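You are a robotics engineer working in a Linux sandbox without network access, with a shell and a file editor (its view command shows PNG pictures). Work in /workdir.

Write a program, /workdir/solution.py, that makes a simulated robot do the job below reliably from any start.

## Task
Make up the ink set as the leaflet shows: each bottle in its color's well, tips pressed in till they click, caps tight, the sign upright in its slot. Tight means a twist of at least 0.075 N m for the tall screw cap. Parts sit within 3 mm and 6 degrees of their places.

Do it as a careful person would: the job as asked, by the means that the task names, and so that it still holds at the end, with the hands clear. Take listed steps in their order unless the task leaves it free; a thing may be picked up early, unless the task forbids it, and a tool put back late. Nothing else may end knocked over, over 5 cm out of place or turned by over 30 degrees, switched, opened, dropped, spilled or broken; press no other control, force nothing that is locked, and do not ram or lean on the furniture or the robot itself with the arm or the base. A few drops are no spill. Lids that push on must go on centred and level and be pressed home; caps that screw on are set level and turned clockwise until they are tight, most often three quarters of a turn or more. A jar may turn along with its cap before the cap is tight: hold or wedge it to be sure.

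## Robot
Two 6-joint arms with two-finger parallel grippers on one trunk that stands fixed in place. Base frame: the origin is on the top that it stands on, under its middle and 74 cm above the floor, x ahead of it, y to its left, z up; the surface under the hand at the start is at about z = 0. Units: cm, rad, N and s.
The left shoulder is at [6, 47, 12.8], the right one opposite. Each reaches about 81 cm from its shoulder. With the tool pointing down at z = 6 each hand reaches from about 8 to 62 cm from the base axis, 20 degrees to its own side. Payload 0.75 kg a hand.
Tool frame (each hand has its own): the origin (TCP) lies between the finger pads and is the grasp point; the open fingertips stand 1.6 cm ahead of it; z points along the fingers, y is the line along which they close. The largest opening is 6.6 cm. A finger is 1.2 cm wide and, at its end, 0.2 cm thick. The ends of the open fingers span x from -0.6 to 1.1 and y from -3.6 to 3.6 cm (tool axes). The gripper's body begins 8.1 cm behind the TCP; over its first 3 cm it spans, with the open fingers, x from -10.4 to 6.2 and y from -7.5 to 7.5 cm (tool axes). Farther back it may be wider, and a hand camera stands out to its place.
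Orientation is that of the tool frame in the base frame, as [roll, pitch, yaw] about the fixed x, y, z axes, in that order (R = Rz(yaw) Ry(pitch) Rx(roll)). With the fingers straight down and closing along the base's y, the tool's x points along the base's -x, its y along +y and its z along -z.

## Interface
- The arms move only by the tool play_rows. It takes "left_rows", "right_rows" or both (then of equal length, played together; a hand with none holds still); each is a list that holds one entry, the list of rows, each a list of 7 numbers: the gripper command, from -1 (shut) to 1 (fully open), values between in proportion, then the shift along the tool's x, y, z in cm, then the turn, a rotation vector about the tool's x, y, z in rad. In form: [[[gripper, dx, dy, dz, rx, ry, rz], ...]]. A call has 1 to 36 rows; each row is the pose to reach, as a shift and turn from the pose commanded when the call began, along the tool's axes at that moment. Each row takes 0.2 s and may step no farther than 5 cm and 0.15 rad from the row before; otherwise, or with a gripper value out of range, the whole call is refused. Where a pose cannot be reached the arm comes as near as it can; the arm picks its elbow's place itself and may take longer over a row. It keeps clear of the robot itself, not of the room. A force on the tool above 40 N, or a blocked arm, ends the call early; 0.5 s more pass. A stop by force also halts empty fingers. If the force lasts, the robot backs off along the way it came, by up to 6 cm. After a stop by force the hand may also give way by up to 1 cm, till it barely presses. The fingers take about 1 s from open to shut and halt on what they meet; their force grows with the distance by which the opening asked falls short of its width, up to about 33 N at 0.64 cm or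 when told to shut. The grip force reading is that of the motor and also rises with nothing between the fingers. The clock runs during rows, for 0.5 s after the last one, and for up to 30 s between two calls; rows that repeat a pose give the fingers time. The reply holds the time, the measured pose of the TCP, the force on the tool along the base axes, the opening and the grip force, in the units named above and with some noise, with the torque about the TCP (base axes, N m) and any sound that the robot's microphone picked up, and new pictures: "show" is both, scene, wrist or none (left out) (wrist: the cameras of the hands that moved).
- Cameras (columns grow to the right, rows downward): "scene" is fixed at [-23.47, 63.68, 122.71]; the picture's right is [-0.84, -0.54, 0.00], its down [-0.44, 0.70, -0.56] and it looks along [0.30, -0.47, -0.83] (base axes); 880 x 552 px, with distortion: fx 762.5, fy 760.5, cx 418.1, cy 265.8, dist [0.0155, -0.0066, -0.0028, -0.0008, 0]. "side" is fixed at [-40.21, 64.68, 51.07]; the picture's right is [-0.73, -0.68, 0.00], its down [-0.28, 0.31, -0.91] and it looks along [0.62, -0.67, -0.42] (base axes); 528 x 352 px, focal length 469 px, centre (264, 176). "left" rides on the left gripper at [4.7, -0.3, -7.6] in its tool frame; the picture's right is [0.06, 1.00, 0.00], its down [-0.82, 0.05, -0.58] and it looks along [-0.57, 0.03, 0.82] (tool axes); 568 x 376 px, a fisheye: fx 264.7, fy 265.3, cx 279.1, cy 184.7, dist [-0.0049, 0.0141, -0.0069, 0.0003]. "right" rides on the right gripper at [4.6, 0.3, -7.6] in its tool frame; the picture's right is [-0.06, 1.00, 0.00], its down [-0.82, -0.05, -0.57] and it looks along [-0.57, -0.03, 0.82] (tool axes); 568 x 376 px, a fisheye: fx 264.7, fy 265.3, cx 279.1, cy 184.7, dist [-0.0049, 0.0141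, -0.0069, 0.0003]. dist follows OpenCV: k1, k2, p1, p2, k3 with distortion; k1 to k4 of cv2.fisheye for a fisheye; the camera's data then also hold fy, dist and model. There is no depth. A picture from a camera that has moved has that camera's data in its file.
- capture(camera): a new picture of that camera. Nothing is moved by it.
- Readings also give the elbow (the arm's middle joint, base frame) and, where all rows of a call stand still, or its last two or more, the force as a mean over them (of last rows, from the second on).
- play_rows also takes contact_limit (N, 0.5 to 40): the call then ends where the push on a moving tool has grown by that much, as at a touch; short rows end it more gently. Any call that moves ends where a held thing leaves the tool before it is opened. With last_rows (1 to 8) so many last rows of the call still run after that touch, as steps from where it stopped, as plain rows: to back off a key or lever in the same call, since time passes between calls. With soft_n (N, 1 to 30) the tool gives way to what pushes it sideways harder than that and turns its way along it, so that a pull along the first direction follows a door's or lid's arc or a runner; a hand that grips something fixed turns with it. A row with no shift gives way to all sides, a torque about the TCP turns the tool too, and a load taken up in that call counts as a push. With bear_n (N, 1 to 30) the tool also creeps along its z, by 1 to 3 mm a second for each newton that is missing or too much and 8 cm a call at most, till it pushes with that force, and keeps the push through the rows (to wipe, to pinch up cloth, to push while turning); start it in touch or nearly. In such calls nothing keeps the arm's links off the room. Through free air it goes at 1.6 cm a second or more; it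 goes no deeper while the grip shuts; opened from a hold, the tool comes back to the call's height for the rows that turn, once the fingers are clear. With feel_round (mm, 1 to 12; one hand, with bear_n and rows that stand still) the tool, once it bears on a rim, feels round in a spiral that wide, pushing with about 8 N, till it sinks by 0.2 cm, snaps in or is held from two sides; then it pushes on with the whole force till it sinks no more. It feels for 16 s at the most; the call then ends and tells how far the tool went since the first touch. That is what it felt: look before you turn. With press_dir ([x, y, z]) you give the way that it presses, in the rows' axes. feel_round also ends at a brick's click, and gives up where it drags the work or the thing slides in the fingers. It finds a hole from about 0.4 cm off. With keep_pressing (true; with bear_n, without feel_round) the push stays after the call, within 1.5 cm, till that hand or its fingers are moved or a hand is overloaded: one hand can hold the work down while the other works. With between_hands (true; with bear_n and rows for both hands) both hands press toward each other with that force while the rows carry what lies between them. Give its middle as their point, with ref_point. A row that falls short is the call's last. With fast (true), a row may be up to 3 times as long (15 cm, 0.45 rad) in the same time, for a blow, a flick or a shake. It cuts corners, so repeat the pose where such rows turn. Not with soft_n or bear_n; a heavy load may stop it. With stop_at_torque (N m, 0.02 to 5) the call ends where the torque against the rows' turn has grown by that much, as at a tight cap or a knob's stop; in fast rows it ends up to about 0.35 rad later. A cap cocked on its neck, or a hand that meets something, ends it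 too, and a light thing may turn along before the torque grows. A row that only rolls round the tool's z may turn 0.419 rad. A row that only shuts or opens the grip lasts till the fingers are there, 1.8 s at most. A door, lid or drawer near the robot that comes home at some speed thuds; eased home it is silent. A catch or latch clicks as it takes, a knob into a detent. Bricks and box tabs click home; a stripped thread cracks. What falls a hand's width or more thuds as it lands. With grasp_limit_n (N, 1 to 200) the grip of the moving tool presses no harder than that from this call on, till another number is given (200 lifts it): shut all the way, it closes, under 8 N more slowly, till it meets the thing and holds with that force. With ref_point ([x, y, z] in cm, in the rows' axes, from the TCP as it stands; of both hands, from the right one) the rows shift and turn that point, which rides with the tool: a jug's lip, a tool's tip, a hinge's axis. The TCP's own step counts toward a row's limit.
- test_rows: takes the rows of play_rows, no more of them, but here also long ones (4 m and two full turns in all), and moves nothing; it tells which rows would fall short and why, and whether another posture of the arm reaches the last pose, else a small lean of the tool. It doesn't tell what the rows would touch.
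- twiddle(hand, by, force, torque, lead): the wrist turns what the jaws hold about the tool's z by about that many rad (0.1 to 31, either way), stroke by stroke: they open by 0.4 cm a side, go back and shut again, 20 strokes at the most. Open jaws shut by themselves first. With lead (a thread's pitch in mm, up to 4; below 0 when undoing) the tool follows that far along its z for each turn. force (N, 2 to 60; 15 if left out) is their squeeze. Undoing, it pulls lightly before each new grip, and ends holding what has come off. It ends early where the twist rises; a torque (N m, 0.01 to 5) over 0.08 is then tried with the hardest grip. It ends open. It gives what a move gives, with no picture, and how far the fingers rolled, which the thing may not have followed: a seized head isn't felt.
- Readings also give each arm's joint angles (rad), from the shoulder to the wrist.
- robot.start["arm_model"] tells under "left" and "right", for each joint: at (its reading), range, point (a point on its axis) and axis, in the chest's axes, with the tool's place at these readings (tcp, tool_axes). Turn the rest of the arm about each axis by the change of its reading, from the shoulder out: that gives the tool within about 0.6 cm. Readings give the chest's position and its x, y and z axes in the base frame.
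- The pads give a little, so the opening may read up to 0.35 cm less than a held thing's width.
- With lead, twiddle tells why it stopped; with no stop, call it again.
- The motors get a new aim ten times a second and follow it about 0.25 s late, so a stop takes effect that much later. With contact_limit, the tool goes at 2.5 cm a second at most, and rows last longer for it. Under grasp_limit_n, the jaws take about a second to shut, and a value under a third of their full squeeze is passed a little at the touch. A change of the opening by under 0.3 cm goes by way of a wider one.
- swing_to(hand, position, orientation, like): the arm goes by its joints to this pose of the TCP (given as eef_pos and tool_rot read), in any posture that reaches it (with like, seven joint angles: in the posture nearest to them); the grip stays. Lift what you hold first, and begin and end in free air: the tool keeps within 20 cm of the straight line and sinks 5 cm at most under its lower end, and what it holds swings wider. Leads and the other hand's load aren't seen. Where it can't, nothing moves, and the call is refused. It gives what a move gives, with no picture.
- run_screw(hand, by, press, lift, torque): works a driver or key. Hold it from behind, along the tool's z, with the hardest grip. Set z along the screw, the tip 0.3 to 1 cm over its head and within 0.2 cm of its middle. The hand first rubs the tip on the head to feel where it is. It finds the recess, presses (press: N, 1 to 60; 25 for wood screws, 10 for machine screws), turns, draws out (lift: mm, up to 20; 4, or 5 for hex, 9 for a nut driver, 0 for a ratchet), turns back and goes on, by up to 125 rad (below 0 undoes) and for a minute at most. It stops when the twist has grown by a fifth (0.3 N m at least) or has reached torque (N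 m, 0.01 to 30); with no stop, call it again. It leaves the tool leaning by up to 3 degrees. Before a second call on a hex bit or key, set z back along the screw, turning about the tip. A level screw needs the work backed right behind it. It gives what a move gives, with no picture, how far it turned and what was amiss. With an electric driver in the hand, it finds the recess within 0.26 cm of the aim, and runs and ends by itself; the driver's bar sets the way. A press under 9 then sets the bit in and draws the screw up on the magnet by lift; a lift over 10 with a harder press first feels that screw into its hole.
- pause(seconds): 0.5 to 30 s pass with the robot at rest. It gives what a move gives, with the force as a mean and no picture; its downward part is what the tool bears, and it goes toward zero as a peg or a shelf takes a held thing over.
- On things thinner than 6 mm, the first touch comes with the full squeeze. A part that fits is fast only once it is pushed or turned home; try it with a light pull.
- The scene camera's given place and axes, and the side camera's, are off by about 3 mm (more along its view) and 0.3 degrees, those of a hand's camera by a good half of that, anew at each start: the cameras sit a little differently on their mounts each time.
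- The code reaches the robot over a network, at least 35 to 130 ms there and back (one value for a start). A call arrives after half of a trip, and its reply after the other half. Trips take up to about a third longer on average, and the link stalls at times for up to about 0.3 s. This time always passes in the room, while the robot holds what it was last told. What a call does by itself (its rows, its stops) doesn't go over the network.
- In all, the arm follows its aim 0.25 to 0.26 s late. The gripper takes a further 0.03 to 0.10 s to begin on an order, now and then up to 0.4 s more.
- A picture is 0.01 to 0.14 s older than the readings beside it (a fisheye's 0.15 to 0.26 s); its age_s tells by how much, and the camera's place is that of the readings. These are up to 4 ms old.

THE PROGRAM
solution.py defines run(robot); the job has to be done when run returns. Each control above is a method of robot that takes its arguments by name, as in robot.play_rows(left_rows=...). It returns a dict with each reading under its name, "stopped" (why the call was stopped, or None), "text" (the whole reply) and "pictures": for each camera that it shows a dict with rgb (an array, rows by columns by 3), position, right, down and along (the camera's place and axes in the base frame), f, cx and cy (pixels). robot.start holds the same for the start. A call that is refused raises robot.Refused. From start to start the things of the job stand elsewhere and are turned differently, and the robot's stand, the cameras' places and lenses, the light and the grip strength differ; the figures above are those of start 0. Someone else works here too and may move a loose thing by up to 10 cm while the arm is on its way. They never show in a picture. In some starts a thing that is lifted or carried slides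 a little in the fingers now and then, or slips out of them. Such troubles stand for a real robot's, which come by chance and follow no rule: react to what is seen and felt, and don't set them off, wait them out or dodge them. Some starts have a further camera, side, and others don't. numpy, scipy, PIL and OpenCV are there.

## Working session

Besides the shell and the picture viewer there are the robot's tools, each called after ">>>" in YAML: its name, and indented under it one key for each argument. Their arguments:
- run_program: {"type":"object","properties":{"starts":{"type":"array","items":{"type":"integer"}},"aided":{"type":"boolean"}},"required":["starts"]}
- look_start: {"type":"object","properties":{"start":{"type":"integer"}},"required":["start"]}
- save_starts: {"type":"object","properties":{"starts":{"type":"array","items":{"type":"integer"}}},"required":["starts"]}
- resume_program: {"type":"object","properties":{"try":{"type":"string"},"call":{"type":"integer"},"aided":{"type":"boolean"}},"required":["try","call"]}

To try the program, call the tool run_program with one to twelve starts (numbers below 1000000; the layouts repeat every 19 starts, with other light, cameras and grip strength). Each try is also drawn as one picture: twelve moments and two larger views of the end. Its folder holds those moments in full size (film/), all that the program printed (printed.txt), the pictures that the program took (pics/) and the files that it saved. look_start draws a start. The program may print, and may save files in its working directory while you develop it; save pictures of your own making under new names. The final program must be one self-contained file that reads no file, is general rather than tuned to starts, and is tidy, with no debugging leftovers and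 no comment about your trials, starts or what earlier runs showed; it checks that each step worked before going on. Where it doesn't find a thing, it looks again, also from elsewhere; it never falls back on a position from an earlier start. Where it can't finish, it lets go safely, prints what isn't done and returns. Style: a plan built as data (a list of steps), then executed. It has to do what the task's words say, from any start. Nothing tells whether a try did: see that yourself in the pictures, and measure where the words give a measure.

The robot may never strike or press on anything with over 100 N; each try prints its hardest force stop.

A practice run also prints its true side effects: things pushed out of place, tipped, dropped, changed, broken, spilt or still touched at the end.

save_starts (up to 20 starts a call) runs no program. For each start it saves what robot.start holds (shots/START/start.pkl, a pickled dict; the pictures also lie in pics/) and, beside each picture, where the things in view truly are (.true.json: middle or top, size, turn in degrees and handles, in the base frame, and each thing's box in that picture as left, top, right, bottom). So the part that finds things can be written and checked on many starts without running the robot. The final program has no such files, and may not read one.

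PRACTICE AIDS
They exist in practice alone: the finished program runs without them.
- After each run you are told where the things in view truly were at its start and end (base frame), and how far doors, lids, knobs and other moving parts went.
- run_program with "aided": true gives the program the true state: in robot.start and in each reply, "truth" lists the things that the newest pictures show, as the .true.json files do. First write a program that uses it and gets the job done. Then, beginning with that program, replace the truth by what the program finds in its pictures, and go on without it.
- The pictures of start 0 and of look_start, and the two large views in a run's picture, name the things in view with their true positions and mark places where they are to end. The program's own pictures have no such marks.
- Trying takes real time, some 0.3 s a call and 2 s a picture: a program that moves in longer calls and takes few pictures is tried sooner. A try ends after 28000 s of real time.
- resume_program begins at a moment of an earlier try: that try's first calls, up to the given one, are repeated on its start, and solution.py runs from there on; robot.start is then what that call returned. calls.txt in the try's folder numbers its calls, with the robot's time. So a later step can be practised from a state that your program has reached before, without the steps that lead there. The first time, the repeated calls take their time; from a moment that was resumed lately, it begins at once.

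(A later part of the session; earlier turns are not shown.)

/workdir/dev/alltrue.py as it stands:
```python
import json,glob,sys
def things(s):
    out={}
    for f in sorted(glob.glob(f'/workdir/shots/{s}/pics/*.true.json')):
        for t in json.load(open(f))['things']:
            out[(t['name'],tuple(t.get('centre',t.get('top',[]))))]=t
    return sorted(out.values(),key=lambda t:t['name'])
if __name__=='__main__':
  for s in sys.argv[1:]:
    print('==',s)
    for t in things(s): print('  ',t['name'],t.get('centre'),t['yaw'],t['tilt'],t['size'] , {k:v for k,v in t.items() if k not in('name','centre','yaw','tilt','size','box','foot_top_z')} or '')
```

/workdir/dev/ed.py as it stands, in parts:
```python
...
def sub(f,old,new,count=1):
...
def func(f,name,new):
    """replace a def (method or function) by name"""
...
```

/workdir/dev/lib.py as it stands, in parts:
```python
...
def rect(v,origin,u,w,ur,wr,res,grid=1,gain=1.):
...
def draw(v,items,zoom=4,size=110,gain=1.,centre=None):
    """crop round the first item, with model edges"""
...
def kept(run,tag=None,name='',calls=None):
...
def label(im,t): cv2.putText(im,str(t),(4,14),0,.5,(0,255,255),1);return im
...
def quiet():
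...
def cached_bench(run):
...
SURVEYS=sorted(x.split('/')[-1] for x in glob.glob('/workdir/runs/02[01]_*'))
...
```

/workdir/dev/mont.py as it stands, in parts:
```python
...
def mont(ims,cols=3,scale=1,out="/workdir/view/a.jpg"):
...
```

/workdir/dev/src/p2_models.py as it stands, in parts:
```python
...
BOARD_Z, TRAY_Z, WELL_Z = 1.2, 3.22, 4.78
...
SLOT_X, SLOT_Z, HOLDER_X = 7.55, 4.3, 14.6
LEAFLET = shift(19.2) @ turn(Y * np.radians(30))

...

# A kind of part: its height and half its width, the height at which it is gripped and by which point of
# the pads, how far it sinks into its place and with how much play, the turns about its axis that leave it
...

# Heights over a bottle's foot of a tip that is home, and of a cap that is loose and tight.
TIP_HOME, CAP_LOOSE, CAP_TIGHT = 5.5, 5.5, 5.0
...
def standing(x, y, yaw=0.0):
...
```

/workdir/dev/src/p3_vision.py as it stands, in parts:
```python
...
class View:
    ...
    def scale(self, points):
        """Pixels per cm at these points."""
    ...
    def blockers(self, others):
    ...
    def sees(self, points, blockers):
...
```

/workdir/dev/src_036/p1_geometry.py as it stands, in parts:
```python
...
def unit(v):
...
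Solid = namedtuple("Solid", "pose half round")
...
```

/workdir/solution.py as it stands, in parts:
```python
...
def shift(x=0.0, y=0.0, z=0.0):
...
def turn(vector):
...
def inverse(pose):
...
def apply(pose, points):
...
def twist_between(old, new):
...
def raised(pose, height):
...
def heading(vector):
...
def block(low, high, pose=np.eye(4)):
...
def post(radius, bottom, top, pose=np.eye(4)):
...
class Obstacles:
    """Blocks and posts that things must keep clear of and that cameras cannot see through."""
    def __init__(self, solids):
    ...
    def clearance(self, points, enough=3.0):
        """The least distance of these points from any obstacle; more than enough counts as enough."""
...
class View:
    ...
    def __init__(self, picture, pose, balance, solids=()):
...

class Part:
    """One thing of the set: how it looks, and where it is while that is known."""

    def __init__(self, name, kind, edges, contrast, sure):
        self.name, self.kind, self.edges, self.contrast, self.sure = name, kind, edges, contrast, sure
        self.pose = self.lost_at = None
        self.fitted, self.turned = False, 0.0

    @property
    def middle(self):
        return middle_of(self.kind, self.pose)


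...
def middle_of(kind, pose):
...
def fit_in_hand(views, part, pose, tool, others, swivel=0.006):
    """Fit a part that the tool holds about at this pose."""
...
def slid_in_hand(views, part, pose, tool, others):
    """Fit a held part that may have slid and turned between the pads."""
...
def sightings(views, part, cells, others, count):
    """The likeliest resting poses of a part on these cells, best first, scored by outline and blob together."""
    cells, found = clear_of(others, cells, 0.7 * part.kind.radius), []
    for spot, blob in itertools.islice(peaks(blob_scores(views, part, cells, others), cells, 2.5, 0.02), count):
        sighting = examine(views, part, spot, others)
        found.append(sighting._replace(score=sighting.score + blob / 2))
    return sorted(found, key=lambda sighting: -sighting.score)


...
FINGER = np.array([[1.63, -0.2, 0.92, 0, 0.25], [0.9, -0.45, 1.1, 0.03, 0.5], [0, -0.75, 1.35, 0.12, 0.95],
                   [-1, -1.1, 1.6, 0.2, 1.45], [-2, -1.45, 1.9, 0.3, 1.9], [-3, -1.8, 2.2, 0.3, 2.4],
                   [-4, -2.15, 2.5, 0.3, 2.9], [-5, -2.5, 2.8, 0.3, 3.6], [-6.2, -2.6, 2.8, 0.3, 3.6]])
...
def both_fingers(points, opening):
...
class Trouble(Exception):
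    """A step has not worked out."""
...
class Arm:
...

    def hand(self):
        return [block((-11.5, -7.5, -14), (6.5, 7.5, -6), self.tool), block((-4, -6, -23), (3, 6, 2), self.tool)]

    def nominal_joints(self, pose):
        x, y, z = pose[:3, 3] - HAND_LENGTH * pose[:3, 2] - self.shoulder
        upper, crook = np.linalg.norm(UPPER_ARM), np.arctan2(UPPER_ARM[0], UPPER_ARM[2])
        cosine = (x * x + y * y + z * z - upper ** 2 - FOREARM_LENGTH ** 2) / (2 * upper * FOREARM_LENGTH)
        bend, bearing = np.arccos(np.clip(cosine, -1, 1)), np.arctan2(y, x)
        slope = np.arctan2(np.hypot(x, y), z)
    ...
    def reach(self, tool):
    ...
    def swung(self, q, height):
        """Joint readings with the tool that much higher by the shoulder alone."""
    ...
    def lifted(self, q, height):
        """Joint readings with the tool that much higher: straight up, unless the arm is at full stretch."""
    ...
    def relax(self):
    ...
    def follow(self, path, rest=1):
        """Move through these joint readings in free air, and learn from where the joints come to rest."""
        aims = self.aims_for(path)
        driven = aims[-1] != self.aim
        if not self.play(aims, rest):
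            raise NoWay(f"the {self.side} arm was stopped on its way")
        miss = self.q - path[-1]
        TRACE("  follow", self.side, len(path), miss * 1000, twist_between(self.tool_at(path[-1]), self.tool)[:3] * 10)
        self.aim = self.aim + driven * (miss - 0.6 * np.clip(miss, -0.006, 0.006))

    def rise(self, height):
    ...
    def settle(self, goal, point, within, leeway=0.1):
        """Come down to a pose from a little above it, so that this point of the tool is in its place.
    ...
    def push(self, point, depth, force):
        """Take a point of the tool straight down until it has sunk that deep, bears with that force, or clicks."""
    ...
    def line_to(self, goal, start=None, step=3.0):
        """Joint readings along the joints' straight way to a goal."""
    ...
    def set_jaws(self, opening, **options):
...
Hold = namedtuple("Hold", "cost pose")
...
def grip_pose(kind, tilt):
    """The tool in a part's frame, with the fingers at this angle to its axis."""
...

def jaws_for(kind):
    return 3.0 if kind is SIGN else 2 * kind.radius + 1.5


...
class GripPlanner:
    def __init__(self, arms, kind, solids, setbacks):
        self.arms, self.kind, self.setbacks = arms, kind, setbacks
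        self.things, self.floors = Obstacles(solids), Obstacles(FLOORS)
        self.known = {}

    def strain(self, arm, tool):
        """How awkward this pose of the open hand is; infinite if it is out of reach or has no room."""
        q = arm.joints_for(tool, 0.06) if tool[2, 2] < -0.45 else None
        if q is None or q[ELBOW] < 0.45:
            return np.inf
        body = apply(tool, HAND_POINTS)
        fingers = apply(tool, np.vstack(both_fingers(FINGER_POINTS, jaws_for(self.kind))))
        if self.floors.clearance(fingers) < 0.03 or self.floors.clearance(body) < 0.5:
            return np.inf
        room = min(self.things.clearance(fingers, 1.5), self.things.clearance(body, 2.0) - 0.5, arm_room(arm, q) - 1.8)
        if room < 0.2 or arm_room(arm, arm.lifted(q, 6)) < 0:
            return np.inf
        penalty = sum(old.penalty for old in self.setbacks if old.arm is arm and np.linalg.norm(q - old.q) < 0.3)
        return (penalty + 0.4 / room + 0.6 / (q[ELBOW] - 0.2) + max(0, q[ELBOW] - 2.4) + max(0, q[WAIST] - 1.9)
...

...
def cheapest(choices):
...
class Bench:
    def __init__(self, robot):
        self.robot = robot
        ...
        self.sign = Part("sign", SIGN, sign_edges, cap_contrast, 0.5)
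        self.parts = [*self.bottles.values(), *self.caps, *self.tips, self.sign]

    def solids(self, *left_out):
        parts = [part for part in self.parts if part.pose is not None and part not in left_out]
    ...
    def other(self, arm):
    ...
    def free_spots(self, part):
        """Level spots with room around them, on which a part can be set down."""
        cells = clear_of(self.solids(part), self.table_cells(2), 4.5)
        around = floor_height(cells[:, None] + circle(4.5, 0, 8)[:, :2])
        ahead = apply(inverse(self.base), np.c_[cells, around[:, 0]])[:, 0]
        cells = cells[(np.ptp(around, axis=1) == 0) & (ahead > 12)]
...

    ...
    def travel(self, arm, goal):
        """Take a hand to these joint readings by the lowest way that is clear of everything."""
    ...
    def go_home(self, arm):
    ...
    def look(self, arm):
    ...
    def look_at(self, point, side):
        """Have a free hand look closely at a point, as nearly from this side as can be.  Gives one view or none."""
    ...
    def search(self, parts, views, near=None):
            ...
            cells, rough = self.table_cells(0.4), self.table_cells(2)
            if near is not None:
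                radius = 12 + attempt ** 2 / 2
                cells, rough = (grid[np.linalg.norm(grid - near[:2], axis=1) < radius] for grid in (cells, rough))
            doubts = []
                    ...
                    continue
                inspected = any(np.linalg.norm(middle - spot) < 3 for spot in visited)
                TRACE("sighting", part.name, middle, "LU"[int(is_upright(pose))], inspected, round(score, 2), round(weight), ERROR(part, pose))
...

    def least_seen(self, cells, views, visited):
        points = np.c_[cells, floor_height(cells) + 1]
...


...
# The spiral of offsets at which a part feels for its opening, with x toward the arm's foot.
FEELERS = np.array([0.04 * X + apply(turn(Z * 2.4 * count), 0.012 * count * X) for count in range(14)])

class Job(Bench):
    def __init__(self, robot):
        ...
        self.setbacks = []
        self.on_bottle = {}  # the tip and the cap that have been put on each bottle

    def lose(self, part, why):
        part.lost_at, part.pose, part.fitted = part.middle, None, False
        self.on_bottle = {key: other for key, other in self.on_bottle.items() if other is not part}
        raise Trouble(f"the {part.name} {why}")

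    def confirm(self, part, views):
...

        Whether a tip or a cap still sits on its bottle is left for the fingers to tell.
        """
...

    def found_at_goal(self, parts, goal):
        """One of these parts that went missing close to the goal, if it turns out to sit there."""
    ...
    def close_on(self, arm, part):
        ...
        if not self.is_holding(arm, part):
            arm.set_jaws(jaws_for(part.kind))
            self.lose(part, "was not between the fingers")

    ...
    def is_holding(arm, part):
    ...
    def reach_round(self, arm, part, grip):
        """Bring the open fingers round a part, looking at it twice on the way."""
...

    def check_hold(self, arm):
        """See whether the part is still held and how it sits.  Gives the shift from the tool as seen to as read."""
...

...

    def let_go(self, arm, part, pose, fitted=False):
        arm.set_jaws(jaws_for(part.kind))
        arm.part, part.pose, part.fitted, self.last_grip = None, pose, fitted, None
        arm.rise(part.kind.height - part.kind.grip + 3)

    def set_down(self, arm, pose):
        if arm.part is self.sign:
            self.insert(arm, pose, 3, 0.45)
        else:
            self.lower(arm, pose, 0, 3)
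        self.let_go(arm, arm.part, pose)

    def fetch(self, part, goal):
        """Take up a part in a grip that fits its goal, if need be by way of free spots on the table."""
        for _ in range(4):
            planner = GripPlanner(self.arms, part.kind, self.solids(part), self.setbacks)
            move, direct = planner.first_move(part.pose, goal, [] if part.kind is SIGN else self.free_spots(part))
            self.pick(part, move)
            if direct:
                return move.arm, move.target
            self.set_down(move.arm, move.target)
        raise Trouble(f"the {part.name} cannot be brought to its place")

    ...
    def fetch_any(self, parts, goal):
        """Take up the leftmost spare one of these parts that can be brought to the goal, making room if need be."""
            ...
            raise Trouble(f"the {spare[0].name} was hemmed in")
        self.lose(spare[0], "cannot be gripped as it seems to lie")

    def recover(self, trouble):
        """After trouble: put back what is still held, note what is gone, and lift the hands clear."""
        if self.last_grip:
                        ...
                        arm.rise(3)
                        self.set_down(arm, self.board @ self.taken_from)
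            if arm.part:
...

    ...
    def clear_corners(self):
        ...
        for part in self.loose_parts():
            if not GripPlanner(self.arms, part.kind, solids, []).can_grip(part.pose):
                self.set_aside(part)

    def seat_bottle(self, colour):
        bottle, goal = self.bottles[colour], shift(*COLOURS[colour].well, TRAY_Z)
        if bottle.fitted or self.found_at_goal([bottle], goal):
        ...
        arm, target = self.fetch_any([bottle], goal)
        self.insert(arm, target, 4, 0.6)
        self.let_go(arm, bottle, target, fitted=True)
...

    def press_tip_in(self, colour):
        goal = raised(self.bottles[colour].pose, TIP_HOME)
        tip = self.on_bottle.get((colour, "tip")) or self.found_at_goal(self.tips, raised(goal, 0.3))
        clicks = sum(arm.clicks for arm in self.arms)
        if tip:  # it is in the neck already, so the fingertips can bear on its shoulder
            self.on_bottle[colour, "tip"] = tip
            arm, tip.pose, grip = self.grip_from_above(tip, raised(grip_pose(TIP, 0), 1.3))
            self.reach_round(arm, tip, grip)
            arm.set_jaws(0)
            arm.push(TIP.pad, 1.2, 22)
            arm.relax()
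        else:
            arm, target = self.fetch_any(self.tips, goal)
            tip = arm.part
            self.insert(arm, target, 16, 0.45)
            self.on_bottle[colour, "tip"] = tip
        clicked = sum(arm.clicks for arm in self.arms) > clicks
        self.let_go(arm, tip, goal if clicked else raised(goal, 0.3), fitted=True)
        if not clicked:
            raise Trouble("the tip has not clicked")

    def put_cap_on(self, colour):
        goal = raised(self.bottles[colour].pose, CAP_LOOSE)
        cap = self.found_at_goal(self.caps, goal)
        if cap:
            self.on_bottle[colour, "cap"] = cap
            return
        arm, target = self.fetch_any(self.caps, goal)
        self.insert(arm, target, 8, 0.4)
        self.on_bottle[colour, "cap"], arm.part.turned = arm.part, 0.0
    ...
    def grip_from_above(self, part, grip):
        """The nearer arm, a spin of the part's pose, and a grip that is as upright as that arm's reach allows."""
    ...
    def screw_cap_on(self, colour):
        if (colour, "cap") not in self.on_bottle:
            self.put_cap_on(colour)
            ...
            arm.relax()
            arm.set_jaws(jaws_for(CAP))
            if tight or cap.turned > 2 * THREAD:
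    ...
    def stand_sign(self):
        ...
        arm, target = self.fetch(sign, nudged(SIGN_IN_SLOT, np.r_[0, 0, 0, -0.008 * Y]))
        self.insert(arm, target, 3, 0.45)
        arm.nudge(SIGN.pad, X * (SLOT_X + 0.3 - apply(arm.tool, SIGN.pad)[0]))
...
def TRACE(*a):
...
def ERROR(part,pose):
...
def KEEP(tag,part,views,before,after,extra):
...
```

```bash
cd /workdir/dev; cp -r src src_041; cat > t40.py <<'E'
from lib import *
ims=[]
for r,c in(('041_start125',[324]),):
  for k in kept(r,'confirm','tip',c): ims.append(rect(k.views[0],(0,0,1.2),-Y,X,(-33,-17),(-19,-11),0.025,1))
for r in SURVEYS[::4][:5]:
    b,T=cached_bench(r);p=np.array([[-15,25,1.2]]);v=max((v for v in b.views if v.sees(p,v.blockers([]))[0]),key=lambda v:v.scale(p[0]))
    ims.append(label(rect(v,(0,0,1.2),-Y,X,(-33,-17),(-19,-11),0.025,1),r))
mont(ims,2)
E
python t40.py; cat ed.py; sed -n 70,200p harness.py
```

```text
import re
def sub(f,old,new,count=1):
    p='/workdir/dev/'+(f if '.' in f else __import__('glob').glob(f'/workdir/dev/src/{f}*')[0][13:]);s=open(p).read()
    assert s.count(old)>=1,(f,old[:60]);assert count!=1 or s.count(old)==1,(f,'many',old[:60]);open(p,'w').write(s.replace(old,new))
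def func(f,name,new):
    """replace a def (method or function) by name"""
    p=__import__('glob').glob(f'/workdir/dev/src/{f}*')[0];L=open(p).read().split('\n')
    i=[k for k,l in enumerate(L) if re.match(rf'\s*def {name}\(',l)];assert len(i)==1,(name,i);i=i[0];ind=len(L[i])-len(L[i].lstrip())
    j=i+1
    while j<len(L) and (not L[j].strip() or len(L[j])-len(L[j].lstrip())>ind): j+=1
    while not L[j-1].strip(): j-=1
    new=new.strip('\n')
    if not new:
        while j<len(L) and not L[j].strip(): j+=1
    L[i:j]=new.split('\n') if new else [];open(p,'w').write('\n'.join(L))
            d=_glob.glob(f'/workdir/runs/{_RESUME[0]}')[0];now=_rec.start;_rec.start=next(_all(d+'/log.pkl'))[2]
            if 'arm_model' not in _rec.start: _rec.start=_pk.load(open(d+'/first.pkl','rb'))
            _pk.dump(_rec.start,open('first.pkl','wb'))
        job=Job(_rec)
        if _RESUME:
            st=[x for x in _all(d+'/states.pkl') if x['n']==_RESUME[1]][0];_rec.n=st['n']
            job.base=st['base'];job.__dict__.update(st.get('more',{}));job.fixed=[Solid(*x) for x in st['fixed']];job.on_bottle={k:job.parts[i] for k,i in st['on'].items()}
            for a,x in zip(job.arms,st['arms']): a.__dict__.update(x);'left_opening' in now and a.note(now)
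            for p,x in zip(job.parts,st['parts']): p.__dict__.update(x)
            plan=plan[[x.goal for x in plan].index(st['goal']):]
        for step in plan:
            if not _ONLY or _re.search(_ONLY+'|tray found|surveyed|hands',step.goal):
                carry_out(job,step) or print('Not done:',step.goal)
    except _Abort: print('ABORTED')
    except Exception: TRACE(_tb.format_exc());print(_tb.format_exc()[-900:])
    finally: print('real',round(_time.time()-t),'cpu',round(_time.process_time()),'calls',_rec.n)
```

View /workdir/view/a.jpg

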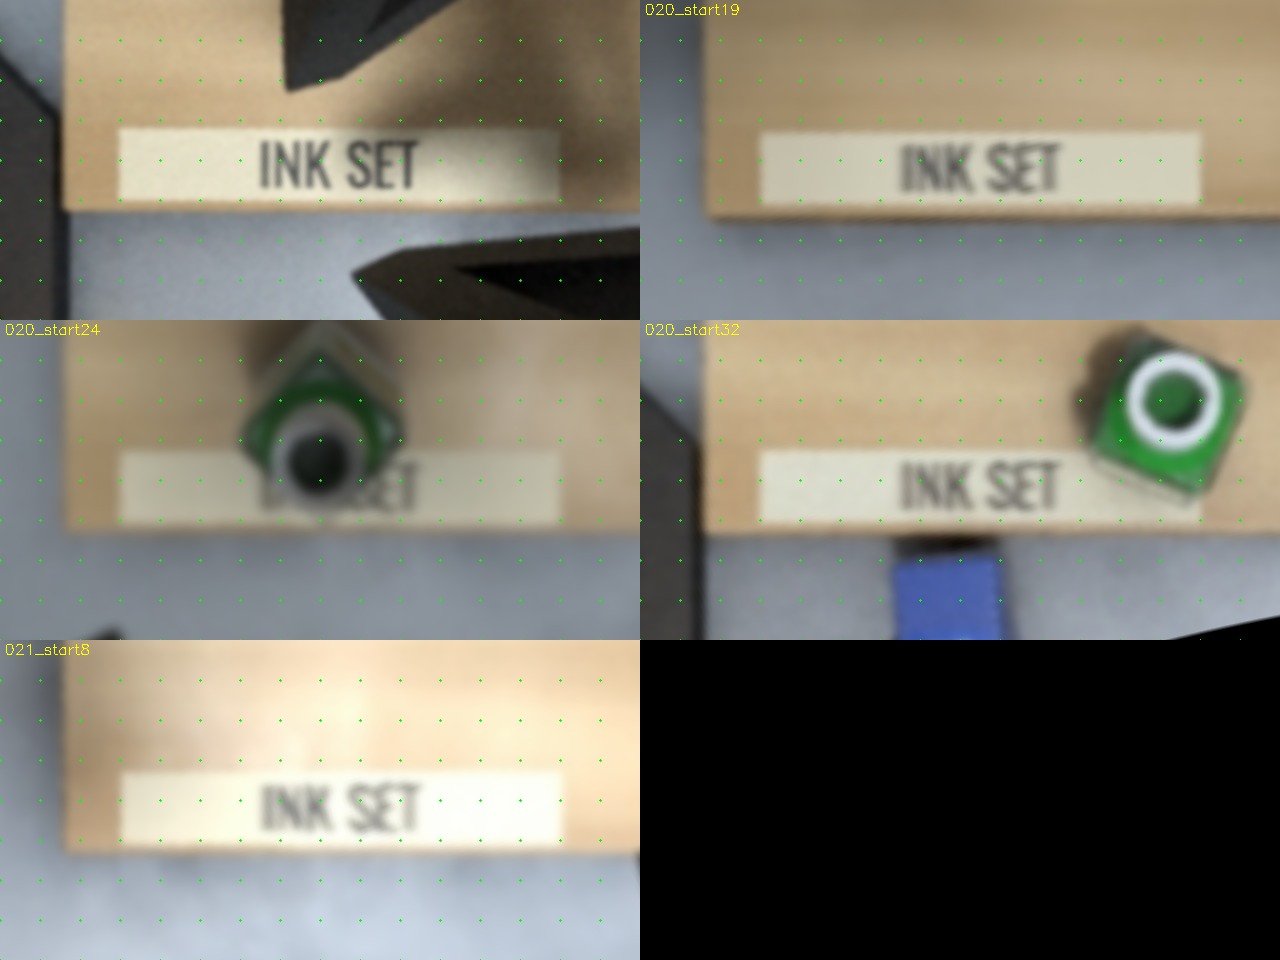

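```bash
cd /workdir/dev; cat > e28.py <<'E'
from ed import *
# models
sub('p2','LEAFLET = shift(19.2)','LABEL = block((-16.1, 19, 0), (-14.3, 30, BOARD_Z))\nLEAFLET = shift(19.2)')
s=open('src/p2_models.py').read();a=s.index('# A kind of part');b=s.index('# Heights over a bottle')
open('src/p2_models.py','w').write(s[:a]+'''# How a part goes into its place: how far it sinks and with how much play, with what force, and how near to
# the bottom it has to come (a tip has to click); how far it may have slid in the fingers by then; and how many
# rounds of how many tries it is given.
Seating = namedtuple("Seating", "depth play force near slide rounds tries")

# A kind of part: its height and half its width, the height at which it is gripped and by which point of
# the pads, its seating, the turns about its axis that leave it the same, the outline (radius, z) of what is
# round about it, and the solids that stand for it as an obstacle.
Kind = namedtuple("Kind", "name height radius grip pad seating spins profile solids")
QUARTER_TURNS, ANY_TURN = np.arange(4) * np.pi / 2, np.arange(16) * np.pi / 8
BOTTLE = Kind("bottle", 6.2, 1.4, 3.1, (0.3, 0, 0.9), Seating(WELL_Z - TRAY_Z, 0.06, 4, 0.6, 1.0, 3, 5), QUARTER_TURNS,
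              [(0, 4.9), (0.86, 4.9), (0.86, 6.2), (0, 6.2)],
              [block((-1.6, -1.6, 0), (1.6, 1.6, 1.7)), block((-1.4, -1.4, 1.7), (1.4, 1.4, 4.5)), post(0.9, 4.5, 6.2)])
TIP = Kind("tip", 3.2, 0.75, 1.22, (0.35, 0, 1.35), Seating(0.7, 0.06, 16, -np.inf, 0.45, 3, 1), ANY_TURN,
           [(0, 0), (0.55, 0), (0.55, 0.7), (0.75, 0.7), (0.75, 1.6), (0.3, 2.0), (0.18, 3.2), (0, 3.2)],
           [post(0.75, 0, 2.0), post(0.4, 2.0, 3.2)])
CAP = Kind("cap", 4.2, 1.25, 2.3, (0.3, 0, 0.9), Seating(0.7, 0.06, 8, 0.4, 0.7, 3, 1), ANY_TURN,
           [(0, 0), (1.2, 0), (1.24, 2.0), (1.19, 4.1), (1.1, 4.2), (0, 4.2)], [post(1.25, 0, 4.2)])
SIGN = Kind("sign", 12.5, 0.15, 10.7, (0.3, 0, 0.9), Seating(SLOT_Z - TRAY_Z, 0.035, 3, 0.45, np.inf, 3, 4), [0.0], [],
            [block((-4, -0.15, 0), (4, 0.15, 12.5))])

'''+s[b:])
# finding
sub('p4','''        self.fitted, self.turned = False, 0.0
''','''        self.fitted, self.turned = False, 0.0
        self.jaws = jaws_for(kind)
''')
sub('p4','class Part:','''def jaws_for(kind, gap=1.5):
    """How far the fingers open to go round a part."""
    return 2 * gap if kind is SIGN else 2 * kind.radius + gap


class Part:''')
sub('p4','''        found.append(sighting._replace(score=sighting.score + blob / 2))
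''','''        on_label = Obstacles([LABEL]).clearance(middle_of(part.kind, sighting.pose)[None]) < 1.1
        found.append(sighting._replace(score=sighting.score + blob / 2 - 0.18 * on_label))  # it looks like a lying tip
''')
# arm
func('p5','hand','''
    def hand(self):
        blocks = [((-11.5, -7.5, -14), (6.5, 7.5, -6)), ((-4, -6, -23), (3, 6, -14))]
        for front, (back, x0, x1, _, thickness) in zip(FINGER[:, 0], FINGER[1:]):
            blocks += both_fingers(np.array([(x0, 0, back), (x1, thickness, front)]), self.opening)
        tool = self.tool
        return [block(*np.sort(corners, axis=0), tool) for corners in blocks]
''')
sub('p5','self.aim = self.aim + driven * (miss - 0.6 * np.clip(miss, -0.006, 0.006))','self.aim = self.aim + miss - np.where(driven, 0.6, 1) * np.clip(miss, -0.006, 0.006)')
# planning
func('p6','jaws_for','')
sub('p6','''    def __init__(self, arms, kind, solids, setbacks):
        self.arms, self.kind, self.setbacks = arms, kind, setbacks''','''    def __init__(self, arms, part, solids, setbacks=()):
        self.arms, self.kind, self.jaws, self.setbacks = arms, part.kind, part.jaws, setbacks''')
sub('p6','jaws_for(self.kind)','self.jaws')
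# bench
sub('p7','''        self.parts = [*self.bottles.values(), *self.caps, *self.tips, self.sign]
''','''        self.parts = [*self.bottles.values(), *self.caps, *self.tips, self.sign]
        self.false_leads = []  # where a part seemed to be, but was not to be had
''')
sub('p7','''        """Level spots with room around them, on which a part can be set down."""
''','''        """Level spots with room around them, on which a part can be set down."""
        if part is self.sign:
            return []
''')
sub('p7','            if near is not None:\n','            if near is not None and self.distrust(near) < 2:\n')
sub('p7','''                inspected = any(np.linalg''','''                score -= 0.15 * part.sure * self.distrust(middle) * max(1 - attempt / 10, 0)
                inspected = any(np.linalg''')
sub('p7','    def least_seen(','''    def distrust(self, point):
        return sum(np.linalg.norm((point - lead)[:2]) < 2.5 for lead in self.false_leads)

    def least_seen(''')
# job
sub('p8','for count in range(14)])','for count in range(15)])')
sub('p8','''        part.lost_at, part.pose, part.fitted = part.middle, None, False
        self.on_bottle = {key: other for key, other in self.on_bottle.items() if other is not part}
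''','''        part.lost_at, part.pose, part.fitted = part.middle, None, False
        self.false_leads.append(part.lost_at)
        self.on_bottle = {key: other for key, other in self.on_bottle.items() if other is not part}
''')
sub('p8','jaws_for(part.kind)','part.jaws',0)
sub('p8','jaws_for(CAP)','cap.jaws')
func('p8','check_hold','''
    def check_hold(self, arm, thoroughly=False):
        """See whether the part is still held and how it sits.  Gives the shift from the tool as seen to as read.

        A hand cannot tell how far off the part is that it holds, and of the sign it sees only the edge.  For
        these the other hand has a look.
        """
        view, part = self.look(arm), arm.part
        if not self.is_holding(arm, part):
            raise Trouble(f"the {part.name} has slipped")
        correction, across = arm.tool @ arm.mount @ inverse(view.pose), []
        if thoroughly or part is self.sign:
            across = self.look_at(part.middle, -X if part is self.sign else -arm.tool[:3, 0])
            self.go_home(self.other(arm))
        tool = inverse(correction) @ arm.tool
        view.pose = tool @ arm.mount
        views = across if part is self.sign else [view, *across]
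        stayed = fit_in_hand(views, part, tool @ arm.gripped, tool, self.solids(part))
        slid = slid_in_hand(views, part, tool @ arm.held, tool, self.solids(part))
        TRACE("inhand" + "+" * len(across), part.name, *[(float(round(s.score, 2)), str(twist_between(arm.gripped, inverse(tool) @ s.pose) * np.repeat([10, 57], 3))) for s in (stayed, slid)[:1 + (slid.score > stayed.score + 0.04)]], round(stayed.weight), ERROR(part, inverse(self.board) @ tool @ arm.gripped), ERROR(part, inverse(self.board) @ (slid if slid.score > stayed.score + (0.05 if across else 0.2) else stayed).pose), KEEP("inhand", part, views, tool @ arm.gripped, stayed.pose, (tool, [tuple(s) for s in self.solids(part)], self.board)))
        has_slid = slid.score > stayed.score + (0.05 if across else 0.2)
        arm.held = inverse(tool) @ (slid if has_slid else stayed).pose
        has_slid and TRACE("SLID")
        if thoroughly:
            arm.gripped = arm.held
        return correction
''')
func('p8','lower','''
    def carry_over(self, arm, pose):
        self.travel(arm, arm.lifted(arm.reach(pose @ inverse(arm.held)), 4.2))

    def lower(self, arm, target, depth, force, offset=np.zeros(3)):
        """Lower the held part to a pose that lies that deep within an opening.  Tells by how much it falls short."""
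        def mouth():
            return raised(shift(*offset) @ target, depth + 0.2) @ inverse(arm.held)

        arm.follow(arm.line_to(arm.swung(arm.reach(mouth()), 1.4), step=1.0))
        correction = self.check_hold(arm)
        arm.settle(correction @ mouth(), arm.held[:3, 3], arm.part.kind.seating.play if depth else 0.3)
        arm.push(arm.held[:3, 3], depth + 0.6, force)
        TRACE("LOWERED", arm.part.name, offset, twist_between(target, inverse(correction) @ arm.tool @ arm.held) * np.repeat([10, 57], 3))
        if not self.is_holding(arm, arm.part):
            raise Trouble(f"the {arm.part.name} has slipped")
        short = (inverse(correction) @ arm.tool @ arm.held)[2, 3] - target[2, 3]
        arm.relax()
        return short
''')
func('p8','insert','''
    def insert(self, arm, target):
        """Put the held part into its place, feeling round if it catches."""
        part, seating, clicks = arm.part, arm.part.kind.seating, arm.clicks
        offsets = iter(apply(turn(Z * heading(arm.place - target[:3, 3])), FEELERS))
        self.carry_over(arm, raised(target, seating.depth))
        for _ in range(seating.rounds):
            self.check_hold(arm, thoroughly=True)
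            if np.linalg.norm(apply(arm.held, Z * part.kind.grip) - part.kind.pad) > seating.slide:
                raise Trouble(f"the {part.name} has slid in the fingers")
            for offset in itertools.islice(offsets, seating.tries):
                if self.lower(arm, target, seating.depth, seating.force, offset) < seating.near or arm.clicks > clicks:
                    return
            arm.rise(4)
        raise Trouble(f"the {part.name} does not go in")
''')
func('p8','let_go','''
    def let_go(self, arm, part, pose, fitted=False):
        arm.set_jaws(part.jaws)
        part.pose, part.fitted, part.jaws = pose, fitted, jaws_for(part.kind)
        arm.part = self.last_grip = None
        arm.rise(part.kind.height - part.kind.grip + 3)
''')
func('p8','set_down','''
    def set_down(self, arm, pose):
        if arm.part is self.sign:
            self.insert(arm, pose)
        else:
            self.carry_over(arm, pose)
            self.check_hold(arm)
            self.lower(arm, pose, 0, 3)
        self.let_go(arm, arm.part, pose)

    def put_away(self, arm):
        """Stand the held part on a free spot that suits the grip, or else put it back where it was."""
        planner = GripPlanner(self.arms, arm.part, self.solids(arm.part))
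        poses = [standing(*spot, yaw) for spot in self.free_spots(arm.part)[:4] for yaw in ANY_TURN]
        best = cheapest(Hold(planner.strain(arm, pose @ inverse(arm.held)), pose) for pose in poses)
        self.set_down(arm, best.pose if best else self.board @ self.taken_from)
''')
sub('p8','GripPlanner(self.arms, part.kind, self.solids(part), self.setbacks)','GripPlanner(self.arms, part, self.solids(part), self.setbacks)')
sub('p8','[] if part.kind is SIGN else self.free_spots(part))','self.free_spots(part))')
sub('p8','GripPlanner(self.arms, part.kind, solids, [])','GripPlanner(self.arms, part, solids)')
sub('p8','''        self.lose(spare[0], "cannot''','''        spare[0].jaws = max(spare[0].jaws - 0.5, jaws_for(spare[0].kind, 0.6))
        self.lose(spare[0], "cannot''')
sub('p8','self.set_down(arm, self.board @ self.taken_from)','self.put_away(arm)')
sub('p8','After trouble: put back what','After trouble: put away what')
sub('p8','self.insert(arm, target, 4, 0.6)','self.insert(arm, target)')
sub('p8','self.insert(arm, target, 8, 0.4)','self.insert(arm, target)')
sub('p8','self.insert(arm, target, 3, 0.45)','self.insert(arm, target)')
func('p8','press_tip_in','''
    def press_tip_in(self, colour):
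        goal = raised(self.bottles[colour].pose, TIP_HOME)
        tip = self.found_at_goal(self.tips, raised(goal, 0.3))
        if tip:
            self.press_home(tip)
        else:
            arm, target = self.fetch_any(self.tips, goal)
            self.insert(arm, target)
            self.let_go(arm, arm.part, goal, fitted=True)

    def press_home(self, tip):
        """Bear with the fingertips on the shoulder of a tip that has dropped into its neck."""
        arm, tip.pose, grip = self.grip_from_above(tip, raised(grip_pose(TIP, 0), 1.3))
        self.reach_round(arm, tip, grip)
        clicks = arm.clicks
        arm.set_jaws(0)
        arm.push(TIP.pad, 1.2, 22)
        arm.relax()
        self.let_go(arm, tip, raised(tip.pose, -0.3), fitted=True)
        if arm.clicks == clicks:
            self.lose(tip, "has not clicked")
''')
sub('p8','self.on_bottle = {}  # the tip and the cap that have been put on each bottle','self.on_bottle = {}  # the cap that has been put on each bottle')
sub('p8','Whether a tip or a cap still','Whether a cap still')
sub('p8','[colour, "cap"]','[colour]',0)
sub('p8','(colour, "cap") not in','colour not in')
E
python e28.py; python build.py most=8 secs=3200 'only=green|yellow'; cd /tmp/x_start1 && python /workdir/solution.py; cd /workdir/dev; python build.py final; python lint.py;  python build.py most=8 secs=3200 'only=green|yellow'
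```

```text
1985 lines
1875 lines
unused def run
unused attempts_used 871
unused attempts_used 877
long 0 triple blank 0
1985 lines
```

>>> run_program:
  starts: [124,126,118]
  aided: true

```text
start 124: the program ran to its end; ended at 584 s after 292 calls; force stops 0; side effects: none; picture: runs/042_start124/film.png
truly, at the start (base frame, cm): square red bottle middle [43.7, 40.8, 3.1], turned -115.0 degrees; square orange bottle middle [21.0, -9.6, 4.3], turned -93.0 degrees; square yellow bottle middle [33.1, 29.4, 4.3], turned 32.0 degrees; square green bottle middle [34.2, 34.6, 4.3], turned -85.0 degrees; square blue bottle middle [20.1, 19.6, 4.3], turned 117.0 degrees; square purple bottle middle [14.8, 30.1, 4.3], turned 135.0 degrees; rainbow sign middle [43.7, 5.0, 7.5], turned -90.0 degrees; dropper tip middle [8.6, 12.8, 1.6], turned 29.0 degrees; tall screw cap middle [47.9, -29.5, 1.2], turned -157.0 degrees; dropper tip middle [14.3, 7.6, 2.8], turned 51.0 degrees; tall screw cap middle [26.6, -14.3, 3.3], turned 103.0 degrees; dropper tip middle [15.2, 1.4, 2.8], turned -9.0 degrees; tall screw cap middle [50.5, -22.8, 1.2], turned -94.0 degrees; dropper tip middle [21.7, -31.3, 1.6], turned 72.0 degrees; tall screw cap middle [39.5, -23.1, 3.3], turned 86.0 degrees; dropper tip middle [45.9, -15.0, 2.8], turned 82.0 degrees
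truly, at the end (base frame, cm): square red bottle middle [43.7, 40.8, 3.1], turned -115.0 degrees; square orange bottle middle [21.0, -9.6, 4.3], turned -93.0 degrees; square yellow bottle middle [26.0, -2.0, 6.3], turned -2.0 degrees; square green bottle middle [32.7, 12.1, 6.3], turned -91.0 degrees; square blue bottle middle [20.1, 19.6, 4.3], turned 117.0 degrees; square purple bottle middle [14.8, 30.1, 4.3], turned 135.0 degrees; rainbow sign middle [43.4, 5.0, 7.4], turned -90.0 degrees; dropper tip middle [32.8, 12.0, 10.3], turned 49.0 degrees; tall screw cap middle [47.9, -29.5, 1.2], turned -157.0 degrees; dropper tip middle [26.0, -2.0, 10.3], turned 72.0 degrees; tall screw cap middle [26.0, -2.0, 10.3], turned 78.0 degrees; dropper tip middle [15.2, 1.4, 2.8], turned -9.0 degrees; tall screw cap middle [50.5, -22.8, 1.2], turned -94.0 degrees; dropper tip middle [21.7, -31.3, 1.6], turned 72.0 degrees; tall screw cap middle [39.5, -23.1, 3.3], turned 86.0 degrees; dropper tip middle [45.9, -15.0, 2.8], turned 82.0 degrees
green cap tight: the cap is not as it was
real 670 cpu 103 calls 292

start 126: the program ran to its end; ended at 671 s after 299 calls; force stops 0; side effects: none; picture: runs/042_start126/film.png
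truly, at the start (base frame, cm): square red bottle middle [25.2, 19.1, 4.3], turned -110.0 degrees; square orange bottle middle [22.6, -4.5, 4.3], turned -105.0 degrees; square yellow bottle middle [15.4, 27.1, 3.1], turned -106.0 degrees; square green bottle middle [39.8, 33.2, 4.3], turned 11.0 degrees; square blue bottle middle [32.1, 20.9, 4.3], turned -43.0 degrees; square purple bottle middle [48.5, 40.9, 3.1], turned -137.0 degrees; rainbow sign middle [48.7, 5.0, 7.5], turned -90.0 degrees; dropper tip middle [36.7, -29.0, 1.6], turned -45.0 degrees; tall screw cap middle [16.2, -26.6, 2.1], turned -33.0 degrees; dropper tip middle [32.8, -15.7, 2.8], turned 33.0 degrees; tall screw cap middle [50.0, -20.8, 3.3], turned -98.0 degrees; dropper tip middle [24.6, -29.7, 1.6], turned 46.0 degrees; tall screw cap middle [20.9, -25.3, 3.3], turned -99.0 degrees; dropper tip middle [37.9, -17.7, 2.8], turned 96.0 degrees; tall screw cap middle [31.0, -29.7, 2.1], turned -138.0 degrees; dropper tip middle [23.8, 4.3, 2.8], turned -5.0 degrees
truly, at the end (base frame, cm): square red bottle middle [25.2, 19.1, 4.3], turned -110.0 degrees; square orange bottle middle [22.6, -4.5, 4.3], turned -105.0 degrees; square yellow bottle middle [30.9, -2.0, 6.3], turned -91.0 degrees; square green bottle middle [37.8, 12.0, 6.3], turned -90.0 degrees; square blue bottle middle [32.1, 20.9, 4.3], turned -43.0 degrees; square purple bottle middle [48.5, 40.9, 3.1], turned -137.0 degrees; rainbow sign middle [48.5, 5.0, 7.4], turned -90.0 degrees; dropper tip middle [36.7, -29.0, 1.6], turned -45.0 degrees; tall screw cap middle [16.2, -26.6, 2.1], turned -33.0 degrees; dropper tip middle [32.8, -15.7, 2.8], turned 33.0 degrees; tall screw cap middle [50.0, -20.8, 3.3], turned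 -98.0 degrees; dropper tip middle [24.6, -29.7, 1.6], turned 46.0 degrees; tall screw cap middle [20.9, -25.3, 3.3], turned -99.0 degrees; dropper tip middle [37.9, -17.7, 2.8], turned 96.0 degrees; tall screw cap middle [31.0, -29.7, 2.1], turned -138.0 degrees; tall screw cap middle [37.8, 12.0, 10.3], turned 63.0 degrees
real 761 cpu 136 calls 299

start 118: the program ran to its end; ended at 571 s after 273 calls; force stops 0; side effects: none; picture: runs/042_start118/film.png
truly, at the start (base frame, cm): square red bottle middle [21.0, 9.9, 4.3], turned -4.0 degrees; square orange bottle middle [46.2, 13.0, 4.3], turned -145.0 degrees; square yellow bottle middle [29.8, 15.0, 4.3], turned -109.0 degrees; square green bottle middle [21.2, 1.1, 4.3], turned -33.0 degrees; square blue bottle middle [24.7, 29.9, 3.1], turned -66.0 degrees; square purple bottle middle [36.3, 18.1, 4.3], turned -134.0 degrees; rainbow sign middle [48.7, -5.0, 7.5], turned -90.0 degrees; dropper tip middle [15.9, -36.8, 1.6], turned 62.0 degrees; tall screw cap middle [19.2, -13.7, 3.3], turned 149.0 degrees; dropper tip middle [49.7, -31.2, 2.8], turned -1.0 degrees; tall screw cap middle [44.0, -42.6, 2.1], turned 84.0 degrees; dropper tip middle [21.1, -7.8, 2.8], turned -51.0 degrees; tall screw cap middle [14.4, -21.9, 1.2], turned -89.0 degrees; dropper tip middle [20.0, -4.6, 2.8], turned -95.0 degrees; tall screw cap middle [16.7, -27.8, 2.1], turned -33.0 degrees; dropper tip middle [39.0, -34.8, 2.8], turned -90.0 degrees
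truly, at the end (base frame, cm): square red bottle middle [21.0, 9.9, 4.3], turned -4.0 degrees; square orange bottle middle [46.2, 13.0, 4.3], turned -145.0 degrees; square yellow bottle middle [31.0, -12.0, 6.3], turned -91.0 degrees; square green bottle middle [37.8, 2.0, 6.3], turned -91.0 degrees; square blue bottle middle [24.7, 29.9, 3.1], turned -66.0 degrees; square purple bottle middle [36.3, 18.1, 4.3], turned -134.0 degrees; rainbow sign middle [48.5, -5.0, 7.4], turned -90.0 degrees; dropper tip middle [15.9, -36.8, 1.6], turned 62.0 degrees; tall screw cap middle [37.8, 2.0, 10.3], turned 171.0 degrees; tall screw cap middle [44.0, -42.6, 2.1], turned 84.0 degrees; dropper tip middle [31.0, -12.0, 10.3], turned -73.0 degrees; tall screw cap middle [14.4, -21.9, 1.2], turned -89.0 degrees; tall screw cap middle [16.7, -27.8, 2.1], turned -33.0 degrees; dropper tip middle [39.0, -34.8, 2.8], turned -90.0 degrees; tall screw cap middle [31.0, -12.0, 10.3], turned 25.0 degrees; dropper tip middle [47.5, -26.4, 2.8], turned -174.0 degrees
real 642 cpu 93 calls 273
```

```bash
cd /workdir/runs; grep -h "inhand+\|LOWERED" 042_*/trace.txt | sed -E "s/ +/ /g; s/\[ /[/g; s/ \]/]/g; s/'//g" | cut -c1-200
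```

```text
[63 205s] inhand+ green bottle (0.59, [-0.47 0.08 0.41 -0.01 -0.19 -0.]) 29 err[-0.3 0.8 0.8] tilt 0/0 err[-0.2 0.4 0.5] tilt 0/0 
[74 216s] LOWERED green bottle [-0.02 0.03 0.] [-0.26 0.41 -0.05 0.57 0.3 -0.04]
[91 255s] inhand+ yellow bottle (0.64, [0.05 -0.09 -0.3 -0.01 0.04 0.01]) (0.69, [-1.65 -0.13 0.82 -0.01 -1.9 -0.]) 28 err[-0.1 -0.4 -0.1] tilt 1/1 err[0. -0.6 0.1] tilt 0/1 
[102 267s] LOWERED yellow bottle [-0.02 -0.03 0.] [-1.03 -1.59 0.44 -1.26 0.79 -0.02]
[119 303s] inhand+ tip (0.55, [0.04 -0. 0.5 0. -0.02 -0.]) 25 err[0.1 0.8 0.7] tilt 0/0 err[0.2 0.7 0.2] tilt 0/0 
[131 315s] LOWERED tip [-0.02 0.03 0.] [-0.55 1.71 -0.46 0.86 0.21 -0.27]
[148 350s] inhand+ tip (0.39, [0.14 -0.12 -0.33 -0.02 -0.03 0.]) 22 err[-0.1 -0.6 0.] tilt 0/0 err[-0.1 -0.8 0.3] tilt 0/0 
[158 361s] LOWERED tip [-0.02 -0.03 0.] [-0.75 -0.73 -1.54 -0.79 0.71 0.4]
[174 390s] inhand+ cap (0.74, [0.05 -0.11 0.24 0.01 -0.03 -0.]) 21 err[-0.7 -0.1 0.2] tilt 0/0 err[-0.6 -0.2 -0.1] tilt 0/0 
[185 401s] LOWERED cap [-0.02 -0.03 0.] [-1.03 -0.6 -0.38 -0.24 0.74 0.05]
[234 500s] inhand+ cap (0.69, [0.07 -0.05 0.2 0. -0.01 0.]) 20 err? err? 
[244 511s] LOWERED cap [-0.02 -0.03 0.] [-0.63 -0.12 -0.23 -0.38 0.72 0.24]
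[69 228s] inhand+ green bottle (0.5, [0.05 0.06 -0.49 0. 0.01 -0.01]) 27 err[-0.4 0. 0.2] tilt 0/0 err[-0.3 0.1 0.7] tilt 0/0 
[80 238s] LOWERED green bottle [-0.02 0.03 0.] [-0.65 0.94 0.84 0.66 0.85 0.01]
[105 269s] LOWERED yellow bottle [-0.02 0.04 0.] [0.13 -0.02 10.79 -0.05 0.52 0.28]
[119 282s] LOWERED yellow bottle [-0.02 0.03 0.] [-0.14 0.53 -0.4 1.32 0.49 -0.05]
[137 313s] inhand+ tip (0.51, [0.44 0.03 0.38 -0. -0.08 -0.]) (0.56, [-0.28 0.04 0.69 0. -1.04 -0.]) 23 err[-0.3 -0.3 1.3] tilt 0/1 err[-0.3 -0.3 0.6] tilt 1/1 
[147 323s] LOWERED tip [-0.02 0.03 0.] [-1.03 0.6 0.92 0.59 0.58 0.23]
[162 351s] inhand+ tip (0.54, [0.22 0.05 0.48 0.01 -0.06 -0.]) 25 err[-0.1 -0.5 0.3] tilt 0/0 err[-0.1 -0.3 -0.2] tilt 0/0 
[172 360s] LOWERED tip [-0.02 0.04 0.] [-0.66 0.85 0.19 1.05 0.21 -0.02]
[201 422s] inhand+ cap (0.74, [-0.74 0.07 -0.46 0. -0.02 -0.]) 19 err? err? 
[210 431s] LOWERED cap [-0.02 0.03 0.] [0.22 0.69 0.11 0.49 0.71 0.02]
[254 517s] inhand+ cap (0.64, [-0.04 -0.05 0.51 0.01 -0.05 -0.]) 21 err[-0.9 -0.4 -0.] tilt 1/1 err[-0.8 -0.3 -0.5] tilt 1/1 
[263 526s] LOWERED cap [-0.02 -0.04 0.] [-0.21 -0.16 -0.26 -0.3 0.88 -0.72]
[79 301s] inhand+ green bottle (0.48, [0.65 -0.01 -0.41 0.02 0. 0.]) 27 err[0.5 0.3 0.3] tilt 0/0 err[0.5 1. 0.7] tilt 0/0 
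[90 312s] LOWERED green bottle [-0.03 0.03 0.] [-0.09 0.58 1.04 1.15 0.86 -0.22]
[106 344s] inhand+ yellow bottle (0.52, [0.32 0.1 -1.19 0.01 -0.13 -0.01]) 27 err[-0.2 -1.2 -1.4] tilt 0/0 err[-0.1 -0.8 -0.2] tilt 0/0 
[115 354s] LOWERED yellow bottle [-0.02 0.04 0.] [-0.51 0.18 10.23 0.11 0.04 -0.09]
[129 369s] LOWERED yellow bottle [-0.02 0.02 0.] [-0.6 0.46 2.17 0.97 0.5 -0.08]
[146 400s] inhand+ tip (0.56, [0.08 -0.03 -0.21 -0. -0.08 0.]) 22 err[1. 0.4 -0.9] tilt 0/0 err[0.9 0.4 -0.7] tilt 1/0 
[155 409s] LOWERED tip [-0.03 0.03 0.] [-0.76 0.47 -1.08 0.64 0.93 -0.2]
[171 443s] inhand+ tip (0.49, [-0.3 -0.1 -0.17 -0.01 -0. 0.]) 24 err? err? 
[182 454s] LOWERED tip [-0.02 -0.04 0.] [-0.06 -0.72 -1.02 -0.62 0.69 -0.09]
[201 493s] inhand+ cap (0.63, [0.16 -0. 0.3 0. 0.02 -0.]) 21 err[-0.2 -0.6 0.4] tilt 1/1 err[-0.2 -0.6 0.] tilt 1/1 
[212 505s] LOWERED cap [-0.03 0.03 0.] [-1.29 0.85 -0.7 -0.34 1.12 0.8]
[257 597s] inhand+ cap (0.67, [-0.17 -0.05 -0.06 0.01 0.07 -0.]) 19 err? err? 
[267 607s] LOWERED cap [-0.02 -0.04 0.] [0.52 0.12 -0.52 -0.61 0.68 0.05]
```

```bash
cd /workdir/dev; cat > t48.py <<'E'
from lib import *
quiet();ims=[]
for r in sorted(x.split('/')[-1] for x in glob.glob(f'/workdir/runs/{sys.argv[1]}*')):
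    for k in kept(r,'inhand'):
        if len(k.views)<2: continue
        tool,sol,board=k.extra;sol=[Solid(*x) for x in sol];m=middle_of(k.part.kind,k.after);ray=unit(m-k.views[0].eye);r2=unit(m-k.views[1].eye)
        ims.append(label(draw(k.views[1],[(k.part.edges,k.after)],2.5,104),f'{r[9:]} {k.n}'))
        out=[];pad=apply(tool,k.part.kind.pad)
        for d,a in((.15,0),(-.15,0),(.3,0),(-.3,0),(.6,0),(-.6,0),(0,.14),(0,-.14),(0,.06),(0,-.06)):
            p=shift(*(ray*d+pad))@turn(tool[:3,1]*a)@shift(*-pad)@k.after
            s1=fit_in_hand(k.views,k.part,p,tool,sol);s2=slid_in_hand(k.views,k.part,p,tool,sol);b=s2 if s2.score>s1.score+.05 else s1
            out.append(f"{np.linalg.norm((b.pose-k.after)[:3,3])*10:4.1f}{'s' if b is s2 else ' '}")
        print(r[9:],k.n,k.part.kind.name[:3],round(np.degrees(np.arccos(ray@r2))),round(k.views[1].scale(m)),*out)
mont(ims[:24],6)
E
python t48.py 042
```

```text
118 63 bot 112 11  0.4   0.1   0.6   0.9   0.8s  0.5s  0.5s  1.1s  0.4s  3.0 
118 91 bot 111 12  0.2   1.9s  2.1s  2.0s  2.1s  2.0s  2.0s  2.0s  2.0s  2.1s
118 119 tip 120 11  0.8   0.2s  0.6s  0.4s  0.4s  0.2s  2.8   1.2s  0.3s  1.0 
118 148 tip 112 10  0.8   0.9   0.6s  0.8s  0.3s  0.5s  1.0s  0.3s  0.2s  0.8 
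118 174 cap 115 11  0.2   0.2   1.1   0.6   0.2s  0.1s  0.7s  0.3s  0.9s  0.1s
118 234 cap 111 10  0.7   0.2   1.6   0.2s  1.0s  0.5s  1.0s  0.4s  0.5s  0.1s
124 69 bot 115 10  0.2   0.4   0.7   0.8   2.3s  0.3s  0.2s  2.3s  1.1s  3.1 
124 137 tip 115 10  1.4   1.4s  1.8s  0.8s  1.9s  0.7s  1.6s  1.3s  1.3s  1.1 
124 162 tip 112 11  0.1s  0.9   0.1s  0.6s  5.3   0.2s  0.2s  0.4s  0.2s  1.0s
124 201 cap 116 10  0.3   1.2   0.1s  1.1s  1.0s  1.0s  0.0s  1.1s  0.1s  1.1s
124 254 cap 112 11  0.7   0.7s  2.8   0.9s  1.6s  0.7s  1.1s  0.4s  1.4s  0.9s
126 79 bot 116 10  0.1   0.4   0.4   0.7   2.3s  0.5s  0.4s  2.5s  0.9s  3.1 
126 106 bot 116 10  0.2   0.4   1.7   0.8   0.6s  0.6s  0.5s  2.4s  0.4s  2.5 
126 146 tip 113 10  0.9   0.9   0.5s  0.8s  0.2s  0.5s  0.2s  0.3s  0.2s  0.2s
126 171 tip 114 11  0.1s  1.4   0.3s  1.3s  0.4s  1.3s  0.2s  0.3s  0.2s  1.1 
126 201 cap 115 11  0.2   0.2   0.5   0.7   0.4s  0.4s  2.0   0.6s  0.8   0.8 
126 257 cap 115 9  0.5   0.8   1.3   0.6s  0.4s  1.0s  0.2s  0.6s  0.2s  0.1s
```

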